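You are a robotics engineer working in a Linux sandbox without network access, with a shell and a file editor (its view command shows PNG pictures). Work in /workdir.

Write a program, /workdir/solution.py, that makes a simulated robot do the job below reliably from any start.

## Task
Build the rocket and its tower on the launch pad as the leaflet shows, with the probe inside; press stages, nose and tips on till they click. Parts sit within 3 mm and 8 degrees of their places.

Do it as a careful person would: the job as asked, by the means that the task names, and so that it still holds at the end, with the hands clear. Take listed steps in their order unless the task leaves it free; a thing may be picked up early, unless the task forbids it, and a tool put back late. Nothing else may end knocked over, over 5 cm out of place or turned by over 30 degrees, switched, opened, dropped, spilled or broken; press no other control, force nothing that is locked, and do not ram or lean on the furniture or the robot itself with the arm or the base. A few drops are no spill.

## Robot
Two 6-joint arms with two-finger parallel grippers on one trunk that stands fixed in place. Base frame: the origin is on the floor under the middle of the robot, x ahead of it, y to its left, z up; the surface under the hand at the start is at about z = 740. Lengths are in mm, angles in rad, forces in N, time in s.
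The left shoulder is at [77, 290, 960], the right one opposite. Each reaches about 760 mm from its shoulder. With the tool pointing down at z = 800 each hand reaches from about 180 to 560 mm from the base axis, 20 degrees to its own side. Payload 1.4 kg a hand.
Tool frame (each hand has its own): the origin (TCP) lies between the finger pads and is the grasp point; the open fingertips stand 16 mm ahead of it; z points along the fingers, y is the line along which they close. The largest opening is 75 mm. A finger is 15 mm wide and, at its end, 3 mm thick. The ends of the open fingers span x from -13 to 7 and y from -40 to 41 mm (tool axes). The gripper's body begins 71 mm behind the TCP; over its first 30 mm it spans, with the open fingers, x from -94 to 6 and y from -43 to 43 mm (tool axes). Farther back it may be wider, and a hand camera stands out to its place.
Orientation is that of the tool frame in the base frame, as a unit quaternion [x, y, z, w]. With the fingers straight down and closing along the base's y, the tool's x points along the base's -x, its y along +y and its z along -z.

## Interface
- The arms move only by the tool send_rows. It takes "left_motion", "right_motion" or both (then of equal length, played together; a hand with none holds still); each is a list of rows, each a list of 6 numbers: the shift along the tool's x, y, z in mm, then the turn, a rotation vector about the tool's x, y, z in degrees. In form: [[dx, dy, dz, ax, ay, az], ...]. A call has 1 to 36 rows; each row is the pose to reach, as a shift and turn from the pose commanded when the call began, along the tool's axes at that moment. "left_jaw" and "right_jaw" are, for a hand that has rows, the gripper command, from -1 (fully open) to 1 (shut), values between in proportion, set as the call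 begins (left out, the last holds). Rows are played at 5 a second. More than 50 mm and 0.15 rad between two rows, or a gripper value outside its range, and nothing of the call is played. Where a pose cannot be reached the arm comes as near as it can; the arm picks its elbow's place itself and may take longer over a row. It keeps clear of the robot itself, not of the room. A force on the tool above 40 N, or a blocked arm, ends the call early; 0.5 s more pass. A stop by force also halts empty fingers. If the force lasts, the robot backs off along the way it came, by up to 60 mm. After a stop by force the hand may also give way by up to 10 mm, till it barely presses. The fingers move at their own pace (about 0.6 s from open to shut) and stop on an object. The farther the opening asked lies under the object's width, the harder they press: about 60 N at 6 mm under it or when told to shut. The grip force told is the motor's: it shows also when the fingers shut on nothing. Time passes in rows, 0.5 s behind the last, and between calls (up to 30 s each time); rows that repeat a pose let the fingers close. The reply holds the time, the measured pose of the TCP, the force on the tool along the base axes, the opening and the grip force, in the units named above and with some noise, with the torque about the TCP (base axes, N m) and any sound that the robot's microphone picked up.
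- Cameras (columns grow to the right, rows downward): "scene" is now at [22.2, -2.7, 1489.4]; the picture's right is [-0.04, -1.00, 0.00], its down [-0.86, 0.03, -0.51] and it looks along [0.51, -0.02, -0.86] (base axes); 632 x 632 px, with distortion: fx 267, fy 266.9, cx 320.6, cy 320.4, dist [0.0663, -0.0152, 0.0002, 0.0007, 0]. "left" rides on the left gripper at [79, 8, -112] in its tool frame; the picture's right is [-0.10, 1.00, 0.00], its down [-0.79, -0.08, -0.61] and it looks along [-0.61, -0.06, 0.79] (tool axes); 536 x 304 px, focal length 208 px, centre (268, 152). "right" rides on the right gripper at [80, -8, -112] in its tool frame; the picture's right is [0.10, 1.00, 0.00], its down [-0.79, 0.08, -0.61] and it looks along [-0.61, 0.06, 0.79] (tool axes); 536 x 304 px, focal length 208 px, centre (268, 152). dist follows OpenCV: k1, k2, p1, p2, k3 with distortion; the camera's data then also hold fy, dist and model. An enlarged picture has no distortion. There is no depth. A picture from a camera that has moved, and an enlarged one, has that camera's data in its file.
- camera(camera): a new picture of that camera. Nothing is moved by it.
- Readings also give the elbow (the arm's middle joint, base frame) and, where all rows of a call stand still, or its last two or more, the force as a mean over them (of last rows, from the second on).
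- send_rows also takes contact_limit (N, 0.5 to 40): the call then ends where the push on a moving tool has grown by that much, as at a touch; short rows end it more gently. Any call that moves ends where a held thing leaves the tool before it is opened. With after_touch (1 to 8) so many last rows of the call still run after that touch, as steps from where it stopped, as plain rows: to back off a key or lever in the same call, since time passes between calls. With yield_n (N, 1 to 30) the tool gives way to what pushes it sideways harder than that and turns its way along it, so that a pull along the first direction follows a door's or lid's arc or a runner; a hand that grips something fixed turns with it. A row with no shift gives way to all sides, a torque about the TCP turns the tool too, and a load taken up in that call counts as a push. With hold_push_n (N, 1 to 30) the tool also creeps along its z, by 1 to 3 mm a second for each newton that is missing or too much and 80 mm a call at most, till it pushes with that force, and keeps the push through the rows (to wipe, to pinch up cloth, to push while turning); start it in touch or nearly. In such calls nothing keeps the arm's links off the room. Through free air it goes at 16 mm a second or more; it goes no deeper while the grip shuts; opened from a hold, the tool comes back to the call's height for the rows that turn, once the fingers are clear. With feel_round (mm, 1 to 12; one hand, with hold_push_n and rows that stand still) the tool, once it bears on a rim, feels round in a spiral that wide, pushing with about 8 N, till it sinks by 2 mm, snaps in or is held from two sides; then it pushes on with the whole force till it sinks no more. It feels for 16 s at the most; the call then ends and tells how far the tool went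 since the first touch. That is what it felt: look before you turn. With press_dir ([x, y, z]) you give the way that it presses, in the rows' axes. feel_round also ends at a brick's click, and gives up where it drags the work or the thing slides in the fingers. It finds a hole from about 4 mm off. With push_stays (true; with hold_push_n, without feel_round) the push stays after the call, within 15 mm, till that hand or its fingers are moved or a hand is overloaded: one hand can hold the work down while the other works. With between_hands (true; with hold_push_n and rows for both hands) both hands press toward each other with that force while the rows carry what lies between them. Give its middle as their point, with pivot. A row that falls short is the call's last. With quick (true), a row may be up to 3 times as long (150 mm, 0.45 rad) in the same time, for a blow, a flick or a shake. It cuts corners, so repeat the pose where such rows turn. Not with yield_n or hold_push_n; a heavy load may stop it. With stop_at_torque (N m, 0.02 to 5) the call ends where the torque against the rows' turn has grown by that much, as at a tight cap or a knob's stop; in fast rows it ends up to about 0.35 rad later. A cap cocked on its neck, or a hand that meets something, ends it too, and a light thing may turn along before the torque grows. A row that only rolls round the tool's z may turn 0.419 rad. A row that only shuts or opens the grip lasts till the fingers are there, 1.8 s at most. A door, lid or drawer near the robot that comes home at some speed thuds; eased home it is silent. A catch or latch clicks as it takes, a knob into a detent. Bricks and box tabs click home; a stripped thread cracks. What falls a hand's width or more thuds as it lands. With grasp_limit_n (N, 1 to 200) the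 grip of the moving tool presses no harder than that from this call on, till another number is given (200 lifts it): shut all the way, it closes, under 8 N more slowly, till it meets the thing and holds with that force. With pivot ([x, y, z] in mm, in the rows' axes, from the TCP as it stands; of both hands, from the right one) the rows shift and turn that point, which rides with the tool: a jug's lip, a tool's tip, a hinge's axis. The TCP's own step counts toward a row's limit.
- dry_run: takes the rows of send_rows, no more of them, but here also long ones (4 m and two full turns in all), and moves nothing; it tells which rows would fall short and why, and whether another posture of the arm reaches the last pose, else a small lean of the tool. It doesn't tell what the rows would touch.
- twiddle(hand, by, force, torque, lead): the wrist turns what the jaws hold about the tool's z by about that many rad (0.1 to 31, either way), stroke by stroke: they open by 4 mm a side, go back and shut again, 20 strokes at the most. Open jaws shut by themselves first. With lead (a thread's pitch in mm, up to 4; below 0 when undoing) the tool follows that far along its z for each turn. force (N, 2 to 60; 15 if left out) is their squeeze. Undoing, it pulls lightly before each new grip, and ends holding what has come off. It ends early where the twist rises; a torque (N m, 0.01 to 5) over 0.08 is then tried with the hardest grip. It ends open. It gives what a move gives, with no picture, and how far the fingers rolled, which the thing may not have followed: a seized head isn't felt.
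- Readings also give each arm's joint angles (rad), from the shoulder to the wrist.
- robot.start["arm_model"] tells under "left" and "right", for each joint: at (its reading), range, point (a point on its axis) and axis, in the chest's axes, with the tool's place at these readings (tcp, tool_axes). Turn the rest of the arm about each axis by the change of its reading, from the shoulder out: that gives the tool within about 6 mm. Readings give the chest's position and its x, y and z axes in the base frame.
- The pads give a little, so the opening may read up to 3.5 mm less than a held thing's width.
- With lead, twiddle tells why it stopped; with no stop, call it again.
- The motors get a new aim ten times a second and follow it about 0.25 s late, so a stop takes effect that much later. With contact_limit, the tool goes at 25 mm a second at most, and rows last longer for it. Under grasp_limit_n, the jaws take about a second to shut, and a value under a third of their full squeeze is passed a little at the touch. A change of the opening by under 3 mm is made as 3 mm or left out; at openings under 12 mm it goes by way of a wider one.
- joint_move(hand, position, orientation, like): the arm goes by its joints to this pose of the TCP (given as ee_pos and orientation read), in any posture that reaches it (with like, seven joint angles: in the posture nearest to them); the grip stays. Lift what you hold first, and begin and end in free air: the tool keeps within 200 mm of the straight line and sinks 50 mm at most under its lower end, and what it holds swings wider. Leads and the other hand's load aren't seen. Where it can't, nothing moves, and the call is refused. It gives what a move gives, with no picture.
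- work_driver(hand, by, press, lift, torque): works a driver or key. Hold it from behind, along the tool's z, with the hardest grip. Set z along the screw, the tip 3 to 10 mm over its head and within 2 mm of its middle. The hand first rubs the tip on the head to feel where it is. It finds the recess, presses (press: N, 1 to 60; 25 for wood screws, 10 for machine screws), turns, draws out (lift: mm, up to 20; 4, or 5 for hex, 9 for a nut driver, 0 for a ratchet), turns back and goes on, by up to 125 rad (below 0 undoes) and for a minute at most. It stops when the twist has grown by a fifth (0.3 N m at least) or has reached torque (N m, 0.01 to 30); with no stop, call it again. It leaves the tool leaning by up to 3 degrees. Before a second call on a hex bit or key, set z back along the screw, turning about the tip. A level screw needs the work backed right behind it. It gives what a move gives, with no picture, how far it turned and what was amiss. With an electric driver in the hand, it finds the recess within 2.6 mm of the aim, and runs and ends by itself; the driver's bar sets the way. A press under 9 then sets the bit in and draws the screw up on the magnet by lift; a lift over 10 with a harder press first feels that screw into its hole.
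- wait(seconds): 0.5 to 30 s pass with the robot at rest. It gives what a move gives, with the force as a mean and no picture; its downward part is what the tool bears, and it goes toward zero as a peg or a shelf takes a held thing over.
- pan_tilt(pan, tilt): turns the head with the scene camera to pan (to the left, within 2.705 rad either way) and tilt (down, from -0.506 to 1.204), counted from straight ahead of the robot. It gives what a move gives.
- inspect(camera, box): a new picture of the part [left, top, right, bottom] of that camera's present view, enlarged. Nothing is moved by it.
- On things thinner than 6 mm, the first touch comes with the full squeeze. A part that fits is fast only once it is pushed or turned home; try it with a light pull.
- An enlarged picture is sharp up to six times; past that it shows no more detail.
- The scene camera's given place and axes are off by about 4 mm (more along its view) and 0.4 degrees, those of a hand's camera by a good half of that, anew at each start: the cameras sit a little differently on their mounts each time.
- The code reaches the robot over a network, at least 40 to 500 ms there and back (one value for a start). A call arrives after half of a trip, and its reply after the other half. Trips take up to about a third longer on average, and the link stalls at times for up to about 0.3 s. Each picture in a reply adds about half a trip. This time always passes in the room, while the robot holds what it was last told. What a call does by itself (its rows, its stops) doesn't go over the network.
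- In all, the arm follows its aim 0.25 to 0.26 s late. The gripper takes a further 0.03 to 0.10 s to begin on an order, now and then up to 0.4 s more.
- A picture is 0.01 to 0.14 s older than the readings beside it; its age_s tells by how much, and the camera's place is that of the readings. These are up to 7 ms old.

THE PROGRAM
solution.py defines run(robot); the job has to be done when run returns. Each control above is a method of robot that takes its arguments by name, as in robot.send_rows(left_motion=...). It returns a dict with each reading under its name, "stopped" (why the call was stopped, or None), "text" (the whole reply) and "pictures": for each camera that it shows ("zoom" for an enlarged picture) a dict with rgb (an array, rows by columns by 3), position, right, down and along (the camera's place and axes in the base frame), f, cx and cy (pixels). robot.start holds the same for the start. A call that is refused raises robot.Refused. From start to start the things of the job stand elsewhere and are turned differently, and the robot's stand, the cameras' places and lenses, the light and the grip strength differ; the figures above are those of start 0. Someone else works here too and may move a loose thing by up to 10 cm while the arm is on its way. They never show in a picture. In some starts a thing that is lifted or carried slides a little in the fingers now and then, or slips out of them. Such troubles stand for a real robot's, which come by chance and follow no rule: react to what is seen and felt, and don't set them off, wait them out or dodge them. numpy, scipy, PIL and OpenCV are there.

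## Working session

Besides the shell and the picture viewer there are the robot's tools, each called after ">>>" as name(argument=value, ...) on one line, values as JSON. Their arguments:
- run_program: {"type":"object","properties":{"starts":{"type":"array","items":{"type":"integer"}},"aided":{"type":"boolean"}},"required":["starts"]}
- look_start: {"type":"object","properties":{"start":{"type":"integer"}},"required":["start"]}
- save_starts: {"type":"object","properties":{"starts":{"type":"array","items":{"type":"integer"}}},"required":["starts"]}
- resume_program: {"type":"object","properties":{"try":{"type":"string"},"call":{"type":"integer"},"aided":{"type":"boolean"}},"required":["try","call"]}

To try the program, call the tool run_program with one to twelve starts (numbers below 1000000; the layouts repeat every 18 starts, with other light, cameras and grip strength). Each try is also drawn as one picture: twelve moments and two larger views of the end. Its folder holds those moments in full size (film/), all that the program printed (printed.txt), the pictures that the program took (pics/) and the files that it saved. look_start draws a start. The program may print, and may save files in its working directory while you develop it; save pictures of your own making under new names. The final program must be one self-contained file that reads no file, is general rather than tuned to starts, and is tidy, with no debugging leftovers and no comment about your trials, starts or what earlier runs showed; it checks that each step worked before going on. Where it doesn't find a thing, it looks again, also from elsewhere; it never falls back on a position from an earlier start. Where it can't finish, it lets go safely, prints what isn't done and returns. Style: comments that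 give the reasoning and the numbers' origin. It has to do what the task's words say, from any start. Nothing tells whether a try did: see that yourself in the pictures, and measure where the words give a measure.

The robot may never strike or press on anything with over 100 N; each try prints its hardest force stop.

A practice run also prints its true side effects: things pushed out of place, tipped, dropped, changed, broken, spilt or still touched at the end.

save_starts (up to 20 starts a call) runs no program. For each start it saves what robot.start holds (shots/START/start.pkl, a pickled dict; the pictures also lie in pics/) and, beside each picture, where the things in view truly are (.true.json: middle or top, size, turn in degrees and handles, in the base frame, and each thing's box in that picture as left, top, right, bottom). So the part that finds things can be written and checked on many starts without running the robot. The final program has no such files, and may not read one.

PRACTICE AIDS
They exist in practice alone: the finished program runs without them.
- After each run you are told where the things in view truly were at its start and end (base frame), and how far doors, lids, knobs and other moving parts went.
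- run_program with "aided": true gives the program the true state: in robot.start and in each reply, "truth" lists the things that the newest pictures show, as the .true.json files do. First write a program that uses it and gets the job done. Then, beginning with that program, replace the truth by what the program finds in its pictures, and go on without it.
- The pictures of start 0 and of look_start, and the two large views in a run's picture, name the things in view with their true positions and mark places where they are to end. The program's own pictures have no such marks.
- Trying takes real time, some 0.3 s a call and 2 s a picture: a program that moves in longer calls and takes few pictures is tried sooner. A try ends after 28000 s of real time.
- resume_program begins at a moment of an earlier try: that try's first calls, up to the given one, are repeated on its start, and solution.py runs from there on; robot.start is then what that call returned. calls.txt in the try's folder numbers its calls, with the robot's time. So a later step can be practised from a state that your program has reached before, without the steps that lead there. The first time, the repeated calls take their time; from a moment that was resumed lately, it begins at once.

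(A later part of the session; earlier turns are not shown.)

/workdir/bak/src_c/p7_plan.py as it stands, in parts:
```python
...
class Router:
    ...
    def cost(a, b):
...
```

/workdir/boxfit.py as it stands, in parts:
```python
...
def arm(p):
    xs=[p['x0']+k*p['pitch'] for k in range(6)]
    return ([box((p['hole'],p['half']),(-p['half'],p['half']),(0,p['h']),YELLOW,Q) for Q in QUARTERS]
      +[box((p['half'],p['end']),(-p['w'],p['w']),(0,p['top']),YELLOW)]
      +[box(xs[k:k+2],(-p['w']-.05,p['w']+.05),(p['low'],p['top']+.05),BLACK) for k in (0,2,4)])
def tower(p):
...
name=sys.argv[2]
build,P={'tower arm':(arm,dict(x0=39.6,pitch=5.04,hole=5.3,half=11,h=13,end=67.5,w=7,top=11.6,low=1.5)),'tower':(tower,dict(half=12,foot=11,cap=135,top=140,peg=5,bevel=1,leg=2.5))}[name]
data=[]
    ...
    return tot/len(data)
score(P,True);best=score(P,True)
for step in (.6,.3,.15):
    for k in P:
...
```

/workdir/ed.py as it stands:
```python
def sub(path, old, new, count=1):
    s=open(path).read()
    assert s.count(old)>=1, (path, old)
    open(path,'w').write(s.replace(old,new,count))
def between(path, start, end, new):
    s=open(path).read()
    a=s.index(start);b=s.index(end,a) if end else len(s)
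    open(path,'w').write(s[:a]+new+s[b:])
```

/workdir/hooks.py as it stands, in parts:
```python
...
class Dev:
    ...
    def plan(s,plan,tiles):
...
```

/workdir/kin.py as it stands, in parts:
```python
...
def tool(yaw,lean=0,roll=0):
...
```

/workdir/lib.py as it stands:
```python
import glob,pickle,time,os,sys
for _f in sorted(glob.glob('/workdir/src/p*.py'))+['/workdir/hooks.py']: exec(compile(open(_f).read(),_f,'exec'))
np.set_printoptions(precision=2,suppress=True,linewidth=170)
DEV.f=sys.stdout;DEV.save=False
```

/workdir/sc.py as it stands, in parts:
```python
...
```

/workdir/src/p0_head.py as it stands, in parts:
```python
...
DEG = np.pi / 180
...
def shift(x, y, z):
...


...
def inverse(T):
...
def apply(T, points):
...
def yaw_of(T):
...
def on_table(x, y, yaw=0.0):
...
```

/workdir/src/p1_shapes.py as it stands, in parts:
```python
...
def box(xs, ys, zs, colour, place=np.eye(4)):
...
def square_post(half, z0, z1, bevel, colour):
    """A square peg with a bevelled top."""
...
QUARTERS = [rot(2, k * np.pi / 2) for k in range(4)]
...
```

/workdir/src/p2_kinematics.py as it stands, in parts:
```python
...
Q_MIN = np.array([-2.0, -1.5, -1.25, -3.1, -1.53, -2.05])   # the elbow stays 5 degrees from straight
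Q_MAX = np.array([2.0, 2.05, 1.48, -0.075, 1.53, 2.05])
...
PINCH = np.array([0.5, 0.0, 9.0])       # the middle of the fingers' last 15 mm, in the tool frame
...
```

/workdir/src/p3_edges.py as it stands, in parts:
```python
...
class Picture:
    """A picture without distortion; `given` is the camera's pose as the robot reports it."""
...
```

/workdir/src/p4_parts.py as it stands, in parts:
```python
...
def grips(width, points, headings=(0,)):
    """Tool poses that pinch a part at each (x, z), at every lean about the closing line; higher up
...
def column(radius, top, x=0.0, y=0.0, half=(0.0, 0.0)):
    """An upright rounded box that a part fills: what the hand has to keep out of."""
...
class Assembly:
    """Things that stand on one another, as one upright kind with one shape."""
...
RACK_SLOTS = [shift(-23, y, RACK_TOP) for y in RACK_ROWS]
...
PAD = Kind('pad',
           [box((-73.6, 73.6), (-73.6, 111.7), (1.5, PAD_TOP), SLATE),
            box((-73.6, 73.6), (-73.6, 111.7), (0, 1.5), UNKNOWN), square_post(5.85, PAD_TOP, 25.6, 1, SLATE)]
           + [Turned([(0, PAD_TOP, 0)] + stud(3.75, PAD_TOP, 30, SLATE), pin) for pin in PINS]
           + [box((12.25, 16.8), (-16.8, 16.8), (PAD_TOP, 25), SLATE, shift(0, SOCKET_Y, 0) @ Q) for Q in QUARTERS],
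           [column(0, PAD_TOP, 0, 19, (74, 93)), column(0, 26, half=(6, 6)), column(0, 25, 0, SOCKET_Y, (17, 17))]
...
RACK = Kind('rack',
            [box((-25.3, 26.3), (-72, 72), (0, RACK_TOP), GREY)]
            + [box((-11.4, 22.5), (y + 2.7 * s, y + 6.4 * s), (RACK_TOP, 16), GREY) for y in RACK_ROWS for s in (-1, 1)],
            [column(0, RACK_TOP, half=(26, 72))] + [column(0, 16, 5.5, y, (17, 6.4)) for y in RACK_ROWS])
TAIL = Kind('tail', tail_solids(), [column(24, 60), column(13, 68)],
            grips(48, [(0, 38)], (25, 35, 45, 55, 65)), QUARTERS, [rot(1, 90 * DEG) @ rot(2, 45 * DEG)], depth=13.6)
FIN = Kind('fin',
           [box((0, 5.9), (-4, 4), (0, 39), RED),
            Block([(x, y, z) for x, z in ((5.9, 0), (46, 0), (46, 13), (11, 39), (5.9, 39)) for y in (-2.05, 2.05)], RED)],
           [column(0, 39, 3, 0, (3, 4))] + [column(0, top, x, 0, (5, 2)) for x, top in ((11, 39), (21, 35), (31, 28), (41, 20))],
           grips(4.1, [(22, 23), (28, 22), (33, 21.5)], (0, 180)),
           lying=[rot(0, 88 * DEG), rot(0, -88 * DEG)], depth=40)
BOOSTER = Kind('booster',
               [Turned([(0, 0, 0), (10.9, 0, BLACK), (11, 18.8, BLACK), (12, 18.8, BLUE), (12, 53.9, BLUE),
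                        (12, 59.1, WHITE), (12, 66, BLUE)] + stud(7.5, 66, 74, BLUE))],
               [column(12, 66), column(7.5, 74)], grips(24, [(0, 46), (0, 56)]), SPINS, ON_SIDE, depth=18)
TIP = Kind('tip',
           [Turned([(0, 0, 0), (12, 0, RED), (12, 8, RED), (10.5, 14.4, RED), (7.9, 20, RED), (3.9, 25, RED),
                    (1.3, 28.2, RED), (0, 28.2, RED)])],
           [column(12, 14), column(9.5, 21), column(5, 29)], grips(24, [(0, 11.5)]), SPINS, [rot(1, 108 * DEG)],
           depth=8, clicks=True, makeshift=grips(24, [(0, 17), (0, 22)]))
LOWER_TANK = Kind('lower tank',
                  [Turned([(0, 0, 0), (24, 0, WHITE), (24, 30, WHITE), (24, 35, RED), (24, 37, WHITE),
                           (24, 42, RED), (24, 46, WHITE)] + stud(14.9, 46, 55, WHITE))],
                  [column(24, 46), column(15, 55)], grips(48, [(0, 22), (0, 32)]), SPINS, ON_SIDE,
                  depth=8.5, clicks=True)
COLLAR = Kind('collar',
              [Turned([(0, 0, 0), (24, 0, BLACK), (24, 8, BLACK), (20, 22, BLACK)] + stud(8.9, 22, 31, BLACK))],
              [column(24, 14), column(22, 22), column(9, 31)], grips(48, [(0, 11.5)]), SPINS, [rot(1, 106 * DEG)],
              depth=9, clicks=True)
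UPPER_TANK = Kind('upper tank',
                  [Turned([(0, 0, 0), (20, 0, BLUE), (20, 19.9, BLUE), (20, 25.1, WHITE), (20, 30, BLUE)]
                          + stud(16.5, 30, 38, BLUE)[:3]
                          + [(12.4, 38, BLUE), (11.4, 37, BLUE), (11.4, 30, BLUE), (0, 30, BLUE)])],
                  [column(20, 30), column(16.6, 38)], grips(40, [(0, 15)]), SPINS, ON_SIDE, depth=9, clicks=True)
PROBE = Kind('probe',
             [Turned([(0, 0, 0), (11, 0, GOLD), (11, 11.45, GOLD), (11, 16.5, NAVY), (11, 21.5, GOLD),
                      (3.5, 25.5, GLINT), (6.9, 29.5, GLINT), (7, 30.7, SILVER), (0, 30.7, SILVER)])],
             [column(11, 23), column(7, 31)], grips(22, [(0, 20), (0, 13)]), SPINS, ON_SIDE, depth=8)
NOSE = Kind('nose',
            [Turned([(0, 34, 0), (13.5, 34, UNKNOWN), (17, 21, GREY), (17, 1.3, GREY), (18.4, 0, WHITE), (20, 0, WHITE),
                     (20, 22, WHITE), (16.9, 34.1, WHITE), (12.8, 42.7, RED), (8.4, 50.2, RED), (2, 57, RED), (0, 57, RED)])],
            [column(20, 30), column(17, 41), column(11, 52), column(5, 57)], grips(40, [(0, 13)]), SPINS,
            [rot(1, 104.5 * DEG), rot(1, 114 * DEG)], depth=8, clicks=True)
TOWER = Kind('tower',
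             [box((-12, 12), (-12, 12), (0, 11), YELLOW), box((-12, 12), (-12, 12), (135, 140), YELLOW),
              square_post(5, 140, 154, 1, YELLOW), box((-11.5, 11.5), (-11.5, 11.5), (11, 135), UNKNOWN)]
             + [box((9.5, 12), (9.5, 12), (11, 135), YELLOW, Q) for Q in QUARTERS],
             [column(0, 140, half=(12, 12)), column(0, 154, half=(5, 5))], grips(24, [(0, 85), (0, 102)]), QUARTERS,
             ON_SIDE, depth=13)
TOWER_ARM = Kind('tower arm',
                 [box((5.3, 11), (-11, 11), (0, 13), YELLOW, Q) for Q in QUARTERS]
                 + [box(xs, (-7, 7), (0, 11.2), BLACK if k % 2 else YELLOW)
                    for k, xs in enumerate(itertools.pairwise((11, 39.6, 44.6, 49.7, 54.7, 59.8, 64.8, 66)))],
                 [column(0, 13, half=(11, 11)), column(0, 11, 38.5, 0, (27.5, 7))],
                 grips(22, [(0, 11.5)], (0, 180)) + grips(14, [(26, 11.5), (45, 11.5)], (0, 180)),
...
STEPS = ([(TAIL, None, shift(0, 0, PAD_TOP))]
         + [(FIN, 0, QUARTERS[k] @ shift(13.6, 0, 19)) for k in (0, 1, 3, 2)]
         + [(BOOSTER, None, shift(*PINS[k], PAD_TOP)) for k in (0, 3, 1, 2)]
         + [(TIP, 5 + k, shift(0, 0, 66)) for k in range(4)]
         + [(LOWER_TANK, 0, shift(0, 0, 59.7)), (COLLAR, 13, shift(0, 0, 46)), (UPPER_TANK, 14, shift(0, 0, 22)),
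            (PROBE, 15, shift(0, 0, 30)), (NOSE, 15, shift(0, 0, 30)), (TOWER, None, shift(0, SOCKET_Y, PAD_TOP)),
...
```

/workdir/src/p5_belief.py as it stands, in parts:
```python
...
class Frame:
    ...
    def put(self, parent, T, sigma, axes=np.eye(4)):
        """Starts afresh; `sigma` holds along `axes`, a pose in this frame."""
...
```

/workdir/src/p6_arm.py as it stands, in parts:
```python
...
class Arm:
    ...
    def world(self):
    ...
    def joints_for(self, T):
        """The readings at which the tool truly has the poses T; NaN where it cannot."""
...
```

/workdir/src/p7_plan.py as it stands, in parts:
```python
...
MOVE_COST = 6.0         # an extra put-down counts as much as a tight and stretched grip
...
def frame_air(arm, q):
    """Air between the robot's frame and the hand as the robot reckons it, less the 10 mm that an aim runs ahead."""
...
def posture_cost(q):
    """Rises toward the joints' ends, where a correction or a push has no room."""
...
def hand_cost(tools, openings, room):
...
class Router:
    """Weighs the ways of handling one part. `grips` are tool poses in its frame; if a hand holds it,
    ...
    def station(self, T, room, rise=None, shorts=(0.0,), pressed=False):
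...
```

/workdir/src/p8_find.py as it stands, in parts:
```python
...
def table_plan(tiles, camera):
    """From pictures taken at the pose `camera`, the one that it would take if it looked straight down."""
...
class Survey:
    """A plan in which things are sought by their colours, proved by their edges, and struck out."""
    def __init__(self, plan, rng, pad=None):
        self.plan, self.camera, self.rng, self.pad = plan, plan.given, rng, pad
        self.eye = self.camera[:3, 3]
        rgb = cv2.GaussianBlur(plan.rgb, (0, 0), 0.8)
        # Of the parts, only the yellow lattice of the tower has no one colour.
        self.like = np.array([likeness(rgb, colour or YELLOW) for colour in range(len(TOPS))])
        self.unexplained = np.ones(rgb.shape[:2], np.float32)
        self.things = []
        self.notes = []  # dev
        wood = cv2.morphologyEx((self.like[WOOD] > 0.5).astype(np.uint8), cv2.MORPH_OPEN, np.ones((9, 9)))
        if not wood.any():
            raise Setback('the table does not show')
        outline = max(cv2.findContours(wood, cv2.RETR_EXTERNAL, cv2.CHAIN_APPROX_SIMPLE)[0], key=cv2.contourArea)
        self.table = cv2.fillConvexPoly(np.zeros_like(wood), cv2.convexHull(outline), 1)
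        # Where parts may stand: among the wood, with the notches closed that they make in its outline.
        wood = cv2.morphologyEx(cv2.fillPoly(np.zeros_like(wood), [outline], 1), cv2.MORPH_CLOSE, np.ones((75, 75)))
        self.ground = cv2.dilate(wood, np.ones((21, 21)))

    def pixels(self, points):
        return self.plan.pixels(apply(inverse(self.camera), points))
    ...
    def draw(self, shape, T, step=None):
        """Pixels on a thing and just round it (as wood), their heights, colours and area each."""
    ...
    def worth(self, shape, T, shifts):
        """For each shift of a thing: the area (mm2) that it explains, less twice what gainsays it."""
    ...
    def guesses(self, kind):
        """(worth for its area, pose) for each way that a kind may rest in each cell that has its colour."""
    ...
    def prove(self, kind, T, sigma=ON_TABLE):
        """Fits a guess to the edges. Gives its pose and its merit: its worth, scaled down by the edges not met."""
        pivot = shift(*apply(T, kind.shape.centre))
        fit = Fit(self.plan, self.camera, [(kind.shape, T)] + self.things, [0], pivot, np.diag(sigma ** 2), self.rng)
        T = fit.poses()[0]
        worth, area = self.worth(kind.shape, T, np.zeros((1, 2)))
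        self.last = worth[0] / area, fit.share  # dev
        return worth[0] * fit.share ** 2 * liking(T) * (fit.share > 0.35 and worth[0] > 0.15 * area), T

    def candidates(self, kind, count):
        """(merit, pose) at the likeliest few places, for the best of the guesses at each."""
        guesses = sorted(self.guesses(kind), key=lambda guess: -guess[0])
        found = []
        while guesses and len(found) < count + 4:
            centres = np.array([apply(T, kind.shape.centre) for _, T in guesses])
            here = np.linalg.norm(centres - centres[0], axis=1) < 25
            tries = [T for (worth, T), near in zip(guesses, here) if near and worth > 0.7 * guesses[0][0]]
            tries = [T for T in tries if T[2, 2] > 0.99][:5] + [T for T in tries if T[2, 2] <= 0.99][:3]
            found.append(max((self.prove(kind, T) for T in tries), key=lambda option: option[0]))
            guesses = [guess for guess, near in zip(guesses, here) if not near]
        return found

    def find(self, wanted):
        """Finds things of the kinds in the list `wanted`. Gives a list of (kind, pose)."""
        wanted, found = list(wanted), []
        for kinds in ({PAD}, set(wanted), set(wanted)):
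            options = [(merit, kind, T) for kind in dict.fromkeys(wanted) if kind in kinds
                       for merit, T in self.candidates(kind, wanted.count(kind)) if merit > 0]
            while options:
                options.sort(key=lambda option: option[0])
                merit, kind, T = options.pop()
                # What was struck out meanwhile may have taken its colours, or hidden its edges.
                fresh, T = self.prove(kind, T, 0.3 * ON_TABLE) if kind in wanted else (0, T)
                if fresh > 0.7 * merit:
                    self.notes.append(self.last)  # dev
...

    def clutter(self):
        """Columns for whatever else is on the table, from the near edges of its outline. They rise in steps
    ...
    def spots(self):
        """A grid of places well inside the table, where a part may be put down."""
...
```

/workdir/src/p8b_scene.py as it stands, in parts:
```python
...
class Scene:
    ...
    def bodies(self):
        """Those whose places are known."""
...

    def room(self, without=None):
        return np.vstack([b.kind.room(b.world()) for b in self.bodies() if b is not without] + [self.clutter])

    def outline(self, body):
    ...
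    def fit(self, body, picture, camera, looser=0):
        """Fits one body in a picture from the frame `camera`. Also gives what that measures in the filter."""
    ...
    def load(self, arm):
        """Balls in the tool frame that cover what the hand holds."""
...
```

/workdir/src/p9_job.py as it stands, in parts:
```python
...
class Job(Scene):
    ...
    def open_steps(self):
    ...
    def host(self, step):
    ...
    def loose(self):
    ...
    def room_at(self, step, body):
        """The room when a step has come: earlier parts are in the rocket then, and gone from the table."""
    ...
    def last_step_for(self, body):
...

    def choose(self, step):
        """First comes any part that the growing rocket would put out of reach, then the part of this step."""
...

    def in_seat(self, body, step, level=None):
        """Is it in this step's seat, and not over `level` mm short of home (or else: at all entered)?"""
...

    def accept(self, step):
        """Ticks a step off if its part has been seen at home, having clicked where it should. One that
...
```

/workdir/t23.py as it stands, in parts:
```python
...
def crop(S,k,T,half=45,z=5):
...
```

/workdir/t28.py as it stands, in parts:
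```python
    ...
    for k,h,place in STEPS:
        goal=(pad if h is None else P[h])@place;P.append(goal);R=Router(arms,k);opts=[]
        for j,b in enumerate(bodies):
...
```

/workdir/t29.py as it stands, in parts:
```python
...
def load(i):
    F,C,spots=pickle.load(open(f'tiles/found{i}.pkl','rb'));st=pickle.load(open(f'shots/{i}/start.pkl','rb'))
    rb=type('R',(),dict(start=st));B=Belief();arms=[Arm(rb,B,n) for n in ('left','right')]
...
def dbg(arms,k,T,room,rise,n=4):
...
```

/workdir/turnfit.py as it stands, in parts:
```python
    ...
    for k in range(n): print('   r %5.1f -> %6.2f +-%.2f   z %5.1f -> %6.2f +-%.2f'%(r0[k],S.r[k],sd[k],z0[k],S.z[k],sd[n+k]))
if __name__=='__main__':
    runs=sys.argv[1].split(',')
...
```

```bash
cd /workdir && export OMP_NUM_THREADS=1; sed -i "s/dict(x0=39.6,pitch=5.04,hole=5.3,half=11,h=13,end=67.5,w=7,top=11.6,low=1.5)/dict(x0=38.4,pitch=5.0,hole=5.3,half=11,h=12.5,end=66,w=7.1,top=12.1,low=1.2)/; s/for step in (.6,.3,.15)/for step in (.3,.15,.15)/; s/^score(P,True);best=score(P,True)/score(P,True);score(P,True);best=score(P,True)/" boxfit.py; R=025_start4,025_start7,025_start13,025_start14,025_start17; python3 boxfit.py $R "tower arm"; python3 - <<'E'
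from PIL import Image
Image.open('/workdir/runs/025_start4/ov/001.jpg').crop((500,380,1100,710)).save('/workdir/tmp/a.png')
E
grep "found" runs/025_start4/log.txt | cut -c1-70 | tr '\n' ';' | sed 's/  */ /g'
```

```text
0.627 {'x0': 38.4, 'pitch': 5.0, 'hole': 5.3, 'half': 11, 'h': 12.2, 'end': 66, 'w': 7.1, 'top': 12.4, 'low': 1.5}
0.658 {'x0': 38.25, 'pitch': 5.0, 'hole': 5.3, 'half': 11, 'h': 12.5, 'end': 66, 'w': 7.1, 'top': 12.55, 'low': 1.65}
0.666 {'x0': 38.25, 'pitch': 5.03, 'hole': 5.3, 'half': 11, 'h': 12.65, 'end': 66, 'w': 7.1, 'top': 12.55, 'low': 1.65}
 found tail [305.94 77.11 740. ] 1.0 was -; found upper tank [293.57 157.78 740. ] 1.0 was -; found nose [306.26 17.12 764.9 ] -0.25 was -; found booster [ 305.16 -199.6 740. ] 1.0 was -; found lower tank [382. 113.09 740. ] 1.0 was -; found collar [304.49 285.75 740. ] 1.0 was -; found pad [ 414.3 -117.26 740.01] 1.0 was -; found tip [ 327.11 -280.42 740. ] 1.0 was -; found booster [ 246.57 -370.48 740. ] 1.0 was -; found tower [486.27 75.94 739.99] 1.0 was -; found tower arm [ 426.39 -285.48 740. ] 1.0 was -; found tip [ 305.3 -439.04 740. ] 1.0 was -; found booster [ 479.95 -263.44 740. ] 1.0 was -; found probe [501.72 257. 740. ] 1.0 was -; found tip [ 487.46 -382.57 740. ] 1.0 was -; found tip [ 483.12 -470.63 740. ] 1.0 was -; found booster [ 407.38 -583.2 740. ] 1.0 was -; found probe [497.5 252.88 740. ] 1.0 was [499.23 253.63 740. ]; found tip [ 297.53 -442.9 740. ] 1.0 was [ 299.79 -442.09 740. ;
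```

View /workdir/tmp/a.png

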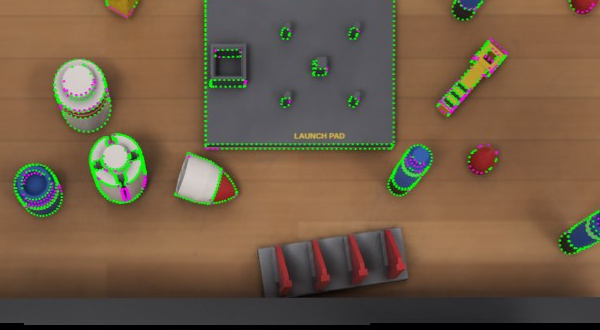

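```bash
cd /workdir && export OMP_NUM_THREADS=1; sed -i "s/dict(x0=38.4,pitch=5.0,hole=5.3,half=11,h=12.5,end=66,w=7.1,top=12.1,low=1.2)/dict(x0=38.4,pitch=5.03,hole=5.35,half=11,h=12.,end=66.2,w=7,top=12,low=1.2,proud=.25)/; s/(-p\['w'\]-.05,p\['w'\]+.05),(p\['low'\],p\['top'\]+.05)/(-p['w']-abs(p['proud']),p['w']+abs(p['proud'])),(p['low'],p['top']+abs(p['proud']))/; s/^score(P,True);score(P,True);/[score(P,True) for _ in range(6)];/" boxfit.py; R=025_start4,025_start7,025_start13,025_start14,025_start17; python3 boxfit.py $R "tower arm" &
python3 - <<'E'
from lib import *
np.set_printoptions(precision=2,suppress=True,linewidth=170)
tiles=[Picture(t) for t in pickle.load(open('runs/025_start4/tiles.pkl','rb'))]
S=Survey(table_plan(tiles,tiles[0].given),np.random.default_rng(0))
R=Assembly([(RACK.shape,np.eye(4))]+[(FIN.shape,T) for T in RACK_SLOTS])
G=sorted(S.guesses(R),key=lambda g:-g[0])
for w,T in G[:5]: print(w,T[:3,3],yaw_of(T)/DEG)
T=on_table(222,-133,8*DEG);print(S.worth(R,T,np.zeros((1,2))),S.prove(R,T),S.last)
u,v=S.pixels(T[:3,3]).astype(int);print(S.ground[v,u],S.plan.rgb[v,u],S.like[:,v,u])
for dy in (-60,-36,0,36,60):
  u,v=S.pixels(apply(T,(0,dy,6))).astype(int);print(S.ground[v,u],S.plan.rgb[v,u],S.like[[WOOD,GREY],v,u])
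E
wait
```

```text
0.727 {'x0': 38.4, 'pitch': 5.03, 'hole': 5.35, 'half': 11, 'h': 12.3, 'end': 66.2, 'w': 7, 'top': 12, 'low': 1.2, 'proud': 0.25}
0.6003117031521267 [ 463.59 -120.79  740.  ] 0.0
0.557050069173177 [463.59 -66.46 740.  ] 0.0
0.48115376559170814 [366.57 -78.1  740.  ] 0.0
0.4733348683723341 [366.57 -66.46 740.  ] 0.0
0.45261107099817155 [367.57 -81.98 740.  ] 180.0
(array([4552.08]), np.float64(7761.81070940534)) (np.float64(2667.899754579664), array([[   0.99,   -0.15,   -0.  ,  224.16],
       [   0.15,    0.99,   -0.  , -132.64],
       [   0.  ,    0.  ,    1.  ,  740.  ],
       [   0.  ,    0.  ,    0.  ,    1.  ]])) (np.float64(0.658413181057224), np.float64(0.725037404938911))
0 [50.53 46.68 48.63] [0.01 0.02 0.13 0.01 0.02 0.03 1.   0.01 0.33 0.01 1.   1.   1.   0.02]
1 [98.52 37.04 39.56] [0.18 0.02]
0 [49.13 44.62 46.75] [0.12 1.  ]
0 [55.53 51.79 53.  ] [0.18 1.  ]
0 [58.13 54.52 56.7 ] [0.17 1.  ]
0 [62.03 60.84 63.44] [0.11 1.  ]
0.747 {'x0': 38.25, 'pitch': 5.03, 'hole': 5.35, 'half': 11, 'h': 12.45, 'end': 66.2, 'w': 6.85, 'top': 12, 'low': 1.2, 'proud': 0.25}
0.75 {'x0': 38.25, 'pitch': 5.03, 'hole': 5.35, 'half': 11, 'h': 12.45, 'end': 66.2, 'w': 6.85, 'top': 12, 'low': 1.35, 'proud': 0.25}
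```

```bash
cd /workdir && export OMP_NUM_THREADS=1; python3 - <<'E'
from ed import *
F='src/p4_parts.py'
between(F,"                 [box((5.3, 11), (-11, 11), (0, 13), YELLOW, Q)","                 [column(0, 13, half=(11, 11))",'''                 [box((5.35, 11), (-11, 11), (0, 12.45), YELLOW, Q) for Q in QUARTERS]
                 + [box((11, 66.1), (-6.85, 6.85), (0, 12), YELLOW)]
                 + [box((x, x + 5.05), (-7.1, 7.1), (1.3, 12.25), BLACK) for x in (38.25, 48.3, 58.35)],
''')
sub(F,"column(0, 11, 38.5, 0, (27.5, 7))","column(0, 12.3, 38.5, 0, (27.5, 7))")
sub(F,"square_post(5, 140, 154, 1, YELLOW)","square_post(5, 140, 154, 1.3, YELLOW)")
sub(F,"box((9.5, 12), (9.5, 12), (11, 135), YELLOW, Q)","box((10, 12), (10, 12), (11, 135), YELLOW, Q)")
sub('src/p8_find.py','''        # Where parts may stand: among the wood, with the notches closed that they make in its outline.
        wood = cv2.morphologyEx(cv2.fillPoly(np.zeros_like(wood), [outline], 1), cv2.MORPH_CLOSE, np.ones((75, 75)))
''','''        # Where parts may stand: among the wood, with the notches closed that they make in its outline.
        # The far half keeps its wide notches: the leaflet stands there, with pictures of parts on it.
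        wood = cv2.morphologyEx(cv2.fillPoly(np.zeros_like(wood), [outline], 1), cv2.MORPH_CLOSE, np.ones((75, 75)))
        wood[len(wood) // 2:] = self.table[len(wood) // 2:]
''')
E
cat > t38.py <<'E'
# layouts for offline planning from run tiles
from lib import *
R=Assembly([(RACK.shape,np.eye(4))]+[(FIN.shape,T) for T in RACK_SLOTS]);R.name='rack'
ALL=[PAD,R,TOWER,TAIL,LOWER_TANK,NOSE,UPPER_TANK,COLLAR,TOWER_ARM,PROBE]+4*[BOOSTER,TIP]
for run in sys.argv[1:]:
    i=int(run.split('start')[1])%18;tiles=[Picture(t) for t in pickle.load(open(f'runs/{run}/tiles.pkl','rb'))];t=time.time()
    S=Survey(table_plan(tiles,tiles[0].given),np.random.default_rng(0));F=S.find(ALL);C=S.clutter()
    miss=list(ALL);[miss.remove(k) for k,_ in F]
    print(run,len(F),[k.name for k in miss],len(C),len(S.spots()),round(time.time()-t),'least',min(S.notes,key=lambda n:n[1]),flush=True)
    if not miss: pickle.dump(([(k.name,T) for k,T in F],C,S.spots()),open(f'tiles/found{i}.pkl','wb'))
E
(python3 t38.py 025_start4 025_start7 025_start13 024_start1 & python3 t38.py 025_start14 025_start17 024_start2 024_start3 024_start5; wait) | sed 's/np.float64//g' | cut -c1-110
```

```text
025_start14 17 ['lower tank'] 47 1710 24 least ((0.9396651627181412), (0.5255002810262082))
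025_start4 18 [] 44 1738 26 least ((0.6566212641728388), (0.7220492741130129))
025_start17 18 [] 20 1524 19 least ((0.6566456235688309), (0.7975737148983141))
025_start7 18 [] 43 1827 26 least ((0.6168786237339773), (0.7371357398664138))
024_start2 18 [] 14 1507 22 least ((0.5841583796909877), (0.7210190679810113))
025_start13 18 [] 20 1548 20 least ((0.9647494674822606), (0.636289392292437))
024_start3 18 [] 36 1679 22 least ((0.6099741799490792), (0.7267525142068849))
024_start1 18 [] 44 1819 23 least ((0.5859338283538819), (0.7748305875332638))
024_start5 18 [] 12 1450 19 least ((0.7936777635054154), (0.662491201697672))
```

```bash
cd /workdir && export OMP_NUM_THREADS=1; grep -n "found lower" -B3 runs/025_start14/log.txt | cut -c1-100; python3 - <<'E'
from PIL import Image
Image.open('/workdir/runs/025_start14/ov/001.jpg').crop((0,380,500,710)).save('/workdir/tmp/a.png')
E
sed -i 's/Router(arms,k);opts/Router(arms,k);opts/' t28.py; (python3 t28.py 0 1 2 3 4 5 6 7 8 & python3 t28.py 9 10 11 12 13 14 15 16 17; wait) | sort -n
```

```text
71-    travel 40 [128 129 130 131 132 134 135 137 138 140 142 145 147 150 154 157 161 165 169 173]
72-      pic 15 padd:205/0.88/0.8 rackk:80/0.76/0.5 finn:28/0.83/0.0 finn:19/0.67/0.1 finn:16/0.60/0
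73-      pic err tower arm [-1.02 -1.25  0.5 ] tilt 0.0 0
74:  found lower tank [ 800.68 -613.76  764.  ] 0.0 was -
0 5s towem inf [via inf, early inf; sinf e1]
1 4s 
2 4s finn 4R38 s12; finn 6R45 s18; towem inf [via 13, early 13; s1 e2]
3 6s towem inf [via 9, early 9; s1 e1]
4 5s finn inf [via inf, early inf; sinf e0]S0
5 4s finn 3R30 s6; finn 4R38 s12; towem inf [via 11, early 13; s1 e2]
6 6s finn 3L30 s6; finn 3L30 s6; towem inf [via 9, early 9; s1 e1]
7 5s 
8 5s 
9 3s finn 4L38 s12; finn 6L45 s18
10 5s finn 3L30 s6; finn 3L30 s6; towem inf [via 9, early 9; s1 e1]
11 5s finn 4R38 s12; finn inf [via 9, early 9; s0 e1]S0; towem inf [via 21, early 21; s4 e2]
12 5s finn 3R30 s6; finn 3R30 s6; towem inf [via 9, early 9; s1 e1]
13 6s finn 4L38 s12; finn inf [via 9, early 9; s0 e2]S0; towem inf [via 13, early 13; s1 e2]Traceback (most recent call last):
  File "/workdir/t28.py", line 3, in <module>
    arms,first,C,spots=load(i)
                       ~~~~^^^
  File "/workdir/t29.py", line 4, in load
    F,C,spots=pickle.load(open(f'tiles/found{i}.pkl','rb'));st=pickle.load(open(f'shots/{i}/start.pkl','rb'))
    ^^^^^^^^^
ValueError: too many values to unpack (expected 3)
```

View /workdir/tmp/a.png

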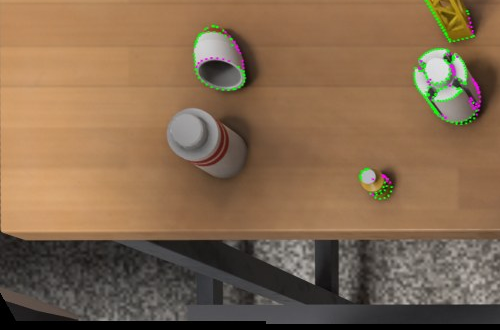

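```bash
cd /workdir && export OMP_NUM_THREADS=1; python3 - <<'E'
from lib import *
from PIL import Image
np.set_printoptions(precision=2,suppress=True,linewidth=170)
tiles=[Picture(t) for t in pickle.load(open('runs/025_start14/tiles.pkl','rb'))]
S=Survey(table_plan(tiles,tiles[0].given),np.random.default_rng(0));K=LOWER_TANK
G=sorted(S.guesses(K),key=lambda g:-g[0])
for w,T in G[:3]: print(w,T[:3,3],T[2,2])
print([ (round(w,2),round(T[2,2])) for w,T in G if np.linalg.norm(T[:2,3]-[338,476])<40][:10])
T=on_table(338,476,0);m,T=S.prove(K,T);print(m,T[:3,3],S.last)
px,z,col,a=S.draw(K.shape,T);u,v=px.round().astype(int).T
for c in set(col): print(c,(col==c).sum(),np.percentile(S.plan.rgb[v,u][col==c],[10,50,90],axis=0).round().tolist(),S.like[c,v,u][col==c].mean())
u,v=S.pixels(np.array([800,-613,764.])).astype(int)
Image.fromarray(S.plan.rgb.clip(0,255).astype('u1')[max(v-100,0):v+200,u-300:]).save('tmp/a.png')
E
sed -n 74,80p runs/025_start14/log.txt | cut -c1-100
```

```text
0.5359178112399193 [391.74 246.2  740.  ] 1.0
0.42210417754890384 [ 634.56 -609.47  740.  ] 1.0
0.4063438366932474 [ 816.18 -615.65  764.  ] 6.123233995736766e-17
[(np.float64(0.37), 1), (np.float64(0.12), 0), (np.float64(0.12), 0), (np.float64(0.11), 0), (np.float64(0.08), 0), (np.float64(0.08), 0), (np.float64(0.07), 0), (np.float64(0.06), 0), (np.float64(0.06), 0), (np.float64(0.06), 0)]
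1082.6770471923498 [336.01 476.42 740.  ] (np.float64(0.4475709533691406), np.float64(0.8051917945314561))
2 66 [[63.0, 48.0, 37.0], [110.0, 81.0, 57.0], [153.0, 120.0, 83.0]] 0.8887238
3 134 [[86.0, 75.0, 68.0], [125.0, 118.0, 116.0], [158.0, 155.0, 156.0]] 0.73008525
4 16 [[78.0, 25.0, 17.0], [85.0, 32.0, 26.0], [111.0, 68.0, 61.0]] 0.5589403
  found lower tank [ 800.68 -613.76  764.  ] 0.0 was -
UNSURE []
    travel 40 [173 169 165 161 157 154 151 148 145 143 141 139 137 135 134 133 131 130 129 128]
    travel 45 [147 174 174 174 174 174 174 174 174 174 174 174 174 167 151 137 124 115 100  90  83  
      pic orient 209 0.91 [ 0.11  0.08  0.01 -0.16 -0.25  0.16]
      pic 16 collr:46/0.99/0.6 uppek:25/0.90/0.4 nosee:90/0.98/0.8 tower:40/0.78/0.1
      pic 17 nosee:194/0.92/1.4
```

View /workdir/tmp/a.png

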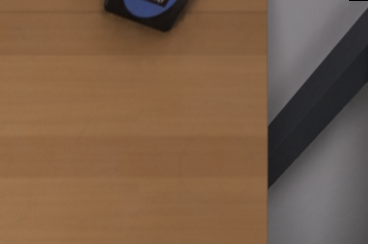

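```bash
cd /workdir && export OMP_NUM_THREADS=1; python3 - <<'E'
from ed import *
F='src/p8_find.py'
sub(F,"self.ground = cv2.dilate(wood, np.ones((21, 21)))","self.ground = cv2.erode(wood, np.ones((9, 9)))")
sub(F,"while guesses and len(found) < count + 4:","while guesses and len(found) < count:")
sub(F,"        for kinds in ({PAD}, set(wanted), set(wanted)):","        for kinds, spare in (({PAD}, 4), (set(wanted), 4), (set(wanted), 12)):")
sub(F,"self.candidates(kind, wanted.count(kind)) if","self.candidates(kind, wanted.count(kind) + spare) if")
sub(F,"(fit.share > 0.35 and worth[0] > 0.15 * area)","(fit.share > 0.45 and worth[0] > 0.15 * area)")
E
(python3 t38.py 025_start4 025_start7 025_start13 024_start1 & python3 t38.py 025_start14 025_start17 024_start2 024_start3 024_start5; wait) | sed 's/np.float64//g; s/\([0-9]\.[0-9][0-9]\)[0-9]*/\1/g' | cut -c1-110; python3 t28.py 14 15 16 17
python3 - <<'E'
from t29 import *
np.set_printoptions(precision=2,suppress=True,linewidth=190)
arms,B,C,spots=load(4)
for b in B[-4:]:
    R=Router(arms,FIN);room=np.vstack([x[0].room(x[1]) for x in B if x is not b and x[0] is not TAIL]+[C]);print(b[1][:3,3],R.station(b[1],room).cost.min(1))
b=B[-4];k=FIN;room=np.vstack([x[0].room(x[1]) for x in B if x is not b and x[0] not in(TAIL,FIN)]+[C])
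tools=b[1]@k.grips
for arm in arms:
    q=arm.joints_for(tools)
    with np.errstate(invalid='ignore'): pc=posture_cost(q);pr=posture_cost(arm.joints_for(shift(0,0,45)@tools))
    for j in np.flatnonzero(np.isfinite(q).all(1)&(q>Q_MIN-.1).all(1)&(q<Q_MAX+.1).all(1)):
        if abs(apply(k.grips[j],PINCH)[0]-28)<1: print(arm.name,round(np.degrees(np.arctan2(-tools[j,2,0],-tools[j,2,2]))),q[j],'pc %.1f %.1f'%(pc[j],pr[j]),'hand %.1f'%hand_cost(tools[j:j+1],14,room)[0],'frame',frame_air(arm,q[j:j+1]))
E
```

```text
025_start14 18 [] 39 1710 19 least ((0.93), (0.52))
025_start4 18 [] 44 1738 25 least ((0.65), (0.72))
025_start17 18 [] 20 1524 20 least ((0.80), (0.78))
025_start7 18 [] 43 1827 28 least ((0.62), (0.73))
024_start2 18 [] 14 1507 22 least ((0.58), (0.72))
025_start13 18 [] 20 1548 20 least ((0.96), (0.63))
024_start3 18 [] 36 1679 21 least ((0.61), (0.72))
024_start1 18 [] 44 1819 24 least ((0.58), (0.78))
024_start5 18 [] 12 1450 19 least ((0.79), (0.66))
14 7s finn 3L30 s6; finn 3L30 s6; towem inf [via 9, early 9; s1 e1]
15 4s finn 4R37 s12; finn 7R45 s18
16 7s towem inf [via 8, early 8; s1 e0]
17 5s finn 4L38 s12; finn 9L-15 s0; finn 7L45 s18; towem inf [via 13, early 13; s1 e2]
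[ 209.33 -189.44  746.  ] [inf inf]
[ 204.04 -153.83  746.  ] [1.62 1.45]
[ 198.75 -118.22  746.  ] [1.27 1.31]
[193.47 -82.61 746.  ] [1.21 1.26]
left 0 [-1.14  1.31 -1.03 -0.28  0.    1.29] pc 2.6 inf hand inf frame [11.]
left 8 [-1.18  1.22 -0.87 -0.38  0.13  1.33] pc 1.2 3.0 hand 2.7 frame [-1.42]
left 15 [-1.23  1.17 -0.77 -0.45  0.26  1.37] pc 0.8 1.6 hand 0.6 frame [-13.75]
left 23 [-1.27  1.14 -0.7  -0.5   0.39  1.41] pc 0.6 1.1 hand 0.7 frame [-25.]
left 30 [-1.32  1.13 -0.66 -0.53  0.52  1.45] pc 0.5 0.9 hand 0.8 frame [-25.]
left 38 [-1.36  1.13 -0.64 -0.54  0.65  1.49] pc 0.6 0.9 hand 0.8 frame [-25.]
left 15 [-1.22  1.24 -0.91 -0.27 -0.26 -1.78] pc 2.2 inf hand 0.6 frame [-5.66]
left 22 [-1.17  1.35 -1.13 -0.12 -0.38 -1.84] pc inf inf hand 0.8 frame [9.11]
right -60 [ 0.38  1.25 -0.18 -0.04  0.2  -0.12] pc inf inf hand inf frame [49.19]
right -52 [ 0.39  1.13 -0.05 -0.18  0.19 -0.15] pc 2.0 inf hand inf frame [49.17]
right -45 [ 0.39  1.    0.08 -0.32  0.17 -0.18] pc 0.6 1.5 hand inf frame [49.14]
right -37 [ 0.4   0.88  0.21 -0.45  0.15 -0.2 ] pc 0.2 0.6 hand inf frame [49.08]
right -30 [ 0.42  0.75  0.34 -0.59  0.13 -0.23] pc 0.1 0.2 hand inf frame [49.01]
right -22 [ 0.43  0.63  0.47 -0.72  0.11 -0.26] pc 0.1 0.1 hand inf frame [45.58]
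right -15 [ 0.45  0.51  0.6  -0.86  0.08 -0.29] pc 0.1 0.1 hand inf frame [32.17]
right -7 [ 0.47  0.39  0.72 -1.    0.04 -0.32] pc 0.2 0.1 hand inf frame [21.42]
right 0 [ 0.5   0.28  0.85 -1.13  0.   -0.35] pc 0.3 0.2 hand inf frame [11.]
right 8 [ 0.54  0.18  0.97 -1.27 -0.05 -0.39] pc 0.5 0.3 hand 2.7 frame [-1.42]
right 15 [ 0.58  0.08  1.09 -1.41 -0.11 -0.42] pc 0.8 0.5 hand 0.6 frame [-13.75]
right 23 [ 0.63 -0.    1.21 -1.56 -0.18 -0.45] pc 1.4 0.9 hand 0.7 frame [-25.]
right 30 [ 0.7  -0.06  1.33 -1.72 -0.26 -0.49] pc 2.3 1.5 hand 0.8 frame [-25.]
right 38 [ 0.77 -0.08  1.43 -1.91 -0.37 -0.52] pc 3.8 2.5 hand 0.8 frame [-25.]
```

```bash
cd /workdir && export OMP_NUM_THREADS=1; python3 - <<'E'
from t29 import *
np.set_printoptions(precision=2,suppress=True,linewidth=190)
for i in (0,11):
    arms,B,C,spots=load(i);k=TOWER_ARM;b=[b for b in B if b[0] is k][0]
    print(i,b[1][:3,3],yaw_of(b[1])/DEG,'pad',B[0][1][:3,3]);print(C[np.linalg.norm(C[:,:2]-b[1][:2,3],axis=1)<170].round())
    dbg(arms,k,b[1],np.vstack([x[0].room(x[1]) for x in B if x[0] in (PAD,RACK)]+[C]),.5*k.height+25,6)
E
grep -h -o "tower arm middle[^;]*" /dev/null; python3 - <<'E'
import json
for i in (0,11):
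  t=json.load(open(f'/workdir/shots/{i}/pics/000_scene.true.json'))
  for x in (t if isinstance(t,list) else t.get('things',t)):
    if 'tower arm' in x['name']: print(x)
from PIL import Image
Image.open('/workdir/runs/023_start0/ov/001.jpg').crop((600,0,1300,420)).save('/workdir/tmp/a.png')
E
```

```text
0 [655.78  -6.75 740.  ] 10.66141923014373 pad [509.78 -73.04 740.  ]
[[ 759.  -55.   -2.  207.   10.    0.  785.]
 [ 771.  -55.   -2.  207.   10.    0.  850.]
 [ 789.  -55.   -2.  207.   10.    0.  940.]
 [ 814.  -56.   -2.  207.   10.    0. 1090.]]
  left lean 45 [ 0.  -0.  13.4] [-0.5   1.38 -0.94 -1.21  0.11  0.11] pc 1.2 1.3 air [ 2.95 14.02  0.55] 96 link 124.0 1
  left lean 53 [ 0.    0.   13.31] [-0.59  1.54 -1.23 -1.06  0.59  0.54] pc inf inf air [ 2.92 12.37 -5.99] 93 link 106.0 1
  left lean 53 [30.   -0.   13.31] [-0.47  1.4  -0.91 -1.41  0.11  0.08] pc 1.0 1.0 air [ 2.92 12.37 -5.99] 93 link 110.0 1
  left lean 53 [ 0.    0.   13.31] [-0.5   1.25 -0.59 -1.57  0.13  0.1 ] pc 0.2 0.2 air [  2.92  12.37 -10.08] 92 link 106.0 1
  left lean 60 [52.    0.   13.06] [-0.45  1.42 -0.84 -1.62  0.1   0.06] pc 0.7 0.6 air [  2.86  10.47 -15.24] 93 link 93.0 1
  left lean 60 [ 0.    0.   13.06] [-0.51  1.21 -0.39 -1.86  0.15  0.09] pc 0.1 0.1 air [  2.86  10.47 -15.24] 93 link 88.0 1
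  right lean 45 [ 0.   0.  13.4] [ 0.5   1.36 -0.9  -1.21 -0.22 -0.23] pc 1.0 1.1 air [ 2.95 14.02  9.35] 0 link 118.0 1
  right lean 45 [ 0.   0.  13.4] [ 0.42  1.35 -0.89 -1.22  0.21  0.21] pc 0.9 1.0 air [ 2.95 14.02 -3.72] 92 link 105.0 3
  right lean 53 [ 0.    0.   13.31] [ 0.51  1.24 -0.57 -1.56 -0.26 -0.2 ] pc 0.2 0.2 air [ 2.92 12.37 -5.99] 93 link 102.0 1
  right lean 53 [30.    0.   13.31] [ 0.4   1.44 -0.98 -1.35  0.25  0.2 ] pc 1.4 1.4 air [ 2.92 12.37 -5.99] 93 link 96.0 3
  right lean 53 [26.    0.   13.31] [ 0.5   1.4  -0.9  -1.39 -0.25 -0.19] pc 1.0 1.0 air [ 2.92 12.37 -8.54] 92 link 102.0 1
  right lean 60 [ 0.    0.   13.06] [ 0.62  1.46 -1.   -1.25 -0.79 -0.62] pc 1.8 1.6 air [  2.86  10.47 -15.24] 93 link 93.0 1
11 [ 629.71 -164.24  740.  ] -64.44870826697581 pad [568.92 -24.9  740.  ]
[[ 739. -101.   -1.    6.   10.    0.  785.]
 [ 751. -100.   -1.    6.   10.    0.  850.]
 [ 769.  -98.   -1.    6.   10.    0.  940.]]
  left lean 68 [ 0.   -0.   12.65] [-0.7   1.53 -0.96 -1.75  0.09  0.04] pc 1.2 0.9 air [  2.76   8.34 -36.61] 93 link 68.0 1
  left lean 75 [ 0.   -0.   12.07] [-0.57  1.69 -1.18 -1.77 -0.53 -0.16] pc 3.5 1.7 air [  2.63   3.38 -57.42] 93 link 38.0 1
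  left lean 75 [-0.   -0.   12.07] [-0.71  1.5  -0.78 -2.03  0.1   0.03] pc 0.6 0.4 air [  2.63   3.49 -57.42] 93 link 53.0 1
  left lean 82 [-0.   0.  11.5] [-0.56  1.69 -1.05 -2.06 -0.56 -0.08] pc 2.1 1.1 air [  2.62  -5.54 -77.19] 93 link 11.0 1
  left lean 82 [-0.  -0.  11.5] [-0.71  1.54 -0.72 -2.26  0.11  0.01] pc 0.4 0.3 air [  2.62  -5.53 -77.19] 93 link 33.0 1
  left lean 90 [ 0.  -0.  11.5] [-0.55  1.81 -1.15 -2.23 -0.57 -0.  ] pc 3.3 1.2 air [  2.47 -14.13 -95.  ] 93 link -16.0 1
  right lean 45 [ 0.  -0.  13.4] [ 0.36  1.13 -0.49 -1.16 -0.62 -0.8 ] pc 0.3 0.3 air [ 2.95 14.02  7.81] 0 link 103.0 3
  right lean 45 [52.  -0.  13.4] [ 0.27  1.15 -0.52 -1.2  -0.57 -0.7 ] pc 0.3 0.3 air [ 2.95 14.02 16.56] 0 link 87.0 3
  right lean 45 [30.   0.  13.4] [ 0.31  1.14 -0.5  -1.19 -0.59 -0.74] pc 0.3 0.3 air [ 2.95 14.02 13.25] 0 link 90.0 3
  right lean 38 [-0.   -0.   13.31] [ 0.33  1.21 -0.69 -0.94 -0.51 -0.82] pc 0.5 0.5 air [ 2.94 15.38 18.4 ] 0 link 81.0 3
  right lean 38 [52.   -0.   13.31] [ 0.24  1.24 -0.76 -0.95 -0.47 -0.72] pc 0.6 0.7 air [ 2.94 15.38 36.42] 0 link 73.0 3
  right lean 38 [30.    0.   13.31] [ 0.28  1.22 -0.72 -0.95 -0.49 -0.76] pc 0.5 0.6 air [ 2.94 15.38 31.77] 0 link 73.0 3
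{'name': 'tower arm', 'centre': [683.0, 4.0, 746.0], 'size': [77.0, 22.0, 13.0], 'yaw': 11.0, 'tilt': 0, 'foot_top_z': [740.0, 753.0], 'box': [308, 260, 317, 279]}
{'name': 'tower arm', 'centre': [632.0, -181.0, 746.0], 'size': [77.0, 22.0, 13.0], 'yaw': -66.0, 'tilt': 0, 'foot_top_z': [740.0, 753.0], 'box': [354, 242, 378, 258]}Traceback (most recent call last):
  File "<stdin>", line 7, in <module>
    fp = builtins.open(filename, "rb")
FileNotFoundError: [Errno 2] No such file or directory: '/workdir/runs/023_start0/ov/001.jpg'
```

View /workdir/tmp/a.png

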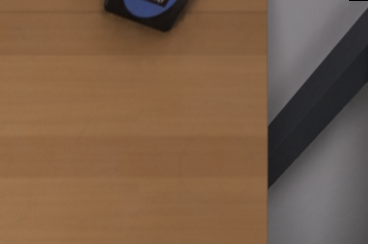

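```bash
cd /workdir && export OMP_NUM_THREADS=1; python3 - <<'E'
from ed import *
F='src/p9_job.py'
between(F,"    def choose(self, step):","    def in_seat(",'''    def graspable(self, body, room):
        return np.isfinite(Router(self.arms, body.kind).station(body.world(), room).cost.min())

    def make_way(self, body):
        """A route that takes off a neighbour which keeps the hand from a body; None if there is none."""
        for other in sorted(self.loose(), key=lambda b: np.linalg.norm((b.world() - body.world())[:2, 3]))[1:7]:
            if other.kind is not body.kind and self.graspable(body, self.room(body, other)):
                route = self.route(other, self.last_step_for(other))
                if np.isfinite(route.cost):
                    return route

    def choose(self, step):
        """First comes any part that the growing rocket would put out of reach, then the part of this step."""
        for body in self.loose():
            if body.kind not in (FIN, STEPS[step][0]):
                later = self.last_step_for(body)
                if not self.graspable(body, self.room_at(later, body)):
                    route = self.route(body, later)
                    if route := route if np.isfinite(route.cost) else self.make_way(body):
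                        return route
        options = [body for body in self.loose() if body.kind is STEPS[step][0]]
        # One that is in this seat already is finished first.
        options = [body for body in options if self.in_seat(body, step)] or options
        routes = [self.route(body, step, detours=False) for body in options]
        if min((route.cost for route in routes), default=0) > 2 * MOVE_COST:
            routes = [self.route(body, step) for body in options]
        routes = [route for route in routes if np.isfinite(route.cost)] or filter(None, map(self.make_way, options))
        return min(routes, key=lambda route: route.cost, default=None)

''')
sub('src/p8b_scene.py','''    def room(self, without=None):
        return np.vstack([b.kind.room(b.world()) for b in self.bodies() if b is not without] + [self.clutter])''','''    def room(self, *without):
        return np.vstack([b.kind.room(b.world()) for b in self.bodies() if b not in without] + [self.clutter])''')
E
cat > t39.py <<'E'
"""Plays Job.choose on the saved layouts without a robot."""
from lib import *
def make(i,jitter=0):
    F,C,spots=pickle.load(open(f'tiles/found{i}.pkl','rb'));st=pickle.load(open(f'shots/{i}/start.pkl','rb'))
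    job=Job(type('R',(),dict(start=st)));job.clutter,job.spots=C,spots;rng=np.random.default_rng(jitter)
    for n,T in F:
        b=next(b for b in job.stock if b.lost and b.kind.name==n)
        b.T=on_table(*T[:2,3],yaw_of(T)) if n=='tower arm' else T;b.lost=False
    if jitter:
        for a in job.arms: a.errors[0]=rng.normal(size=6)*np.array([1,1,1,2,2,2])*DEG
    return job
def lean(tool): return round(np.degrees(np.arctan2(-tool[2,0],-tool[2,2])))
def play(job,verbose=False):
    out=[];n=0
    while (steps:=job.open_steps()) and n<40:
        step=steps[0];r=job.choose(step);n+=1
        if r is None or np.isinf(r.cost): out.append('STUCK '+STEPS[step][0].name);break
        b=r.body;t0=b.world()@r.grip;T=r.target.T@r.turn;t1=T@r.grip
        txt='%d:%s %.0f%s%d>%d%s'%(step,b.kind.name[:4]+b.kind.name[-1],r.cost,r.arm.name[0].upper(),lean(t0),lean(t1),'' if r.target.seat else '@%d,%d'%tuple(T[:2,3]))+(' s%d'%r.short if r.short>12 else '')+('' if r.sound else '*')
        if r.target.seat:
            b.put(job.host(step),inverse(job.host(step).world())@r.target.T,np.zeros(6)+1e-3);b.clicked=True
            if not job.accept(step): txt+='(wrong)'
        else: b.put(None,T,np.zeros(6)+1e-3)
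        if verbose or r.cost>7 or not r.target.seat or r.short>12 or (b.kind.clicks and lean(t1)>46): out.append(txt)
    return out
if __name__=='__main__':
    for a in sys.argv[1:]:
        i,_,j=a.partition('.');t=time.time();out=play(make(int(i),int(j or 0)));print(a,'%.0fs'%(time.time()-t),'; '.join(out),flush=True)
E
(python3 t39.py 0 1 2 3 4 5 6 7 8 & python3 t39.py 9 10 11 12 13 14 15 16 17; wait) | sort -n
```

```text
Still running in the background as job /tmp/bash_jobs.1000/8489744a26b3 (pid 6893).
```

```bash
cd /workdir; ls /tmp/bash_jobs.1000/8489744a26b3; cat /tmp/bash_jobs.1000/8489744a26b3/stdout /tmp/bash_jobs.1000/8489744a26b3/stderr /tmp/bash_jobs.1000/8489744a26b3/rc 2>&1 | cut -c1-600; ps aux | grep t39 | head
```

```text
pid
stderr
stdout
waiter
cat: /tmp/bash_jobs.1000/8489744a26b3/rc: No such file or directory
agent     7032  0.0  0.0   4320  2672 ?        S    18:26   0:00 grep t39
```

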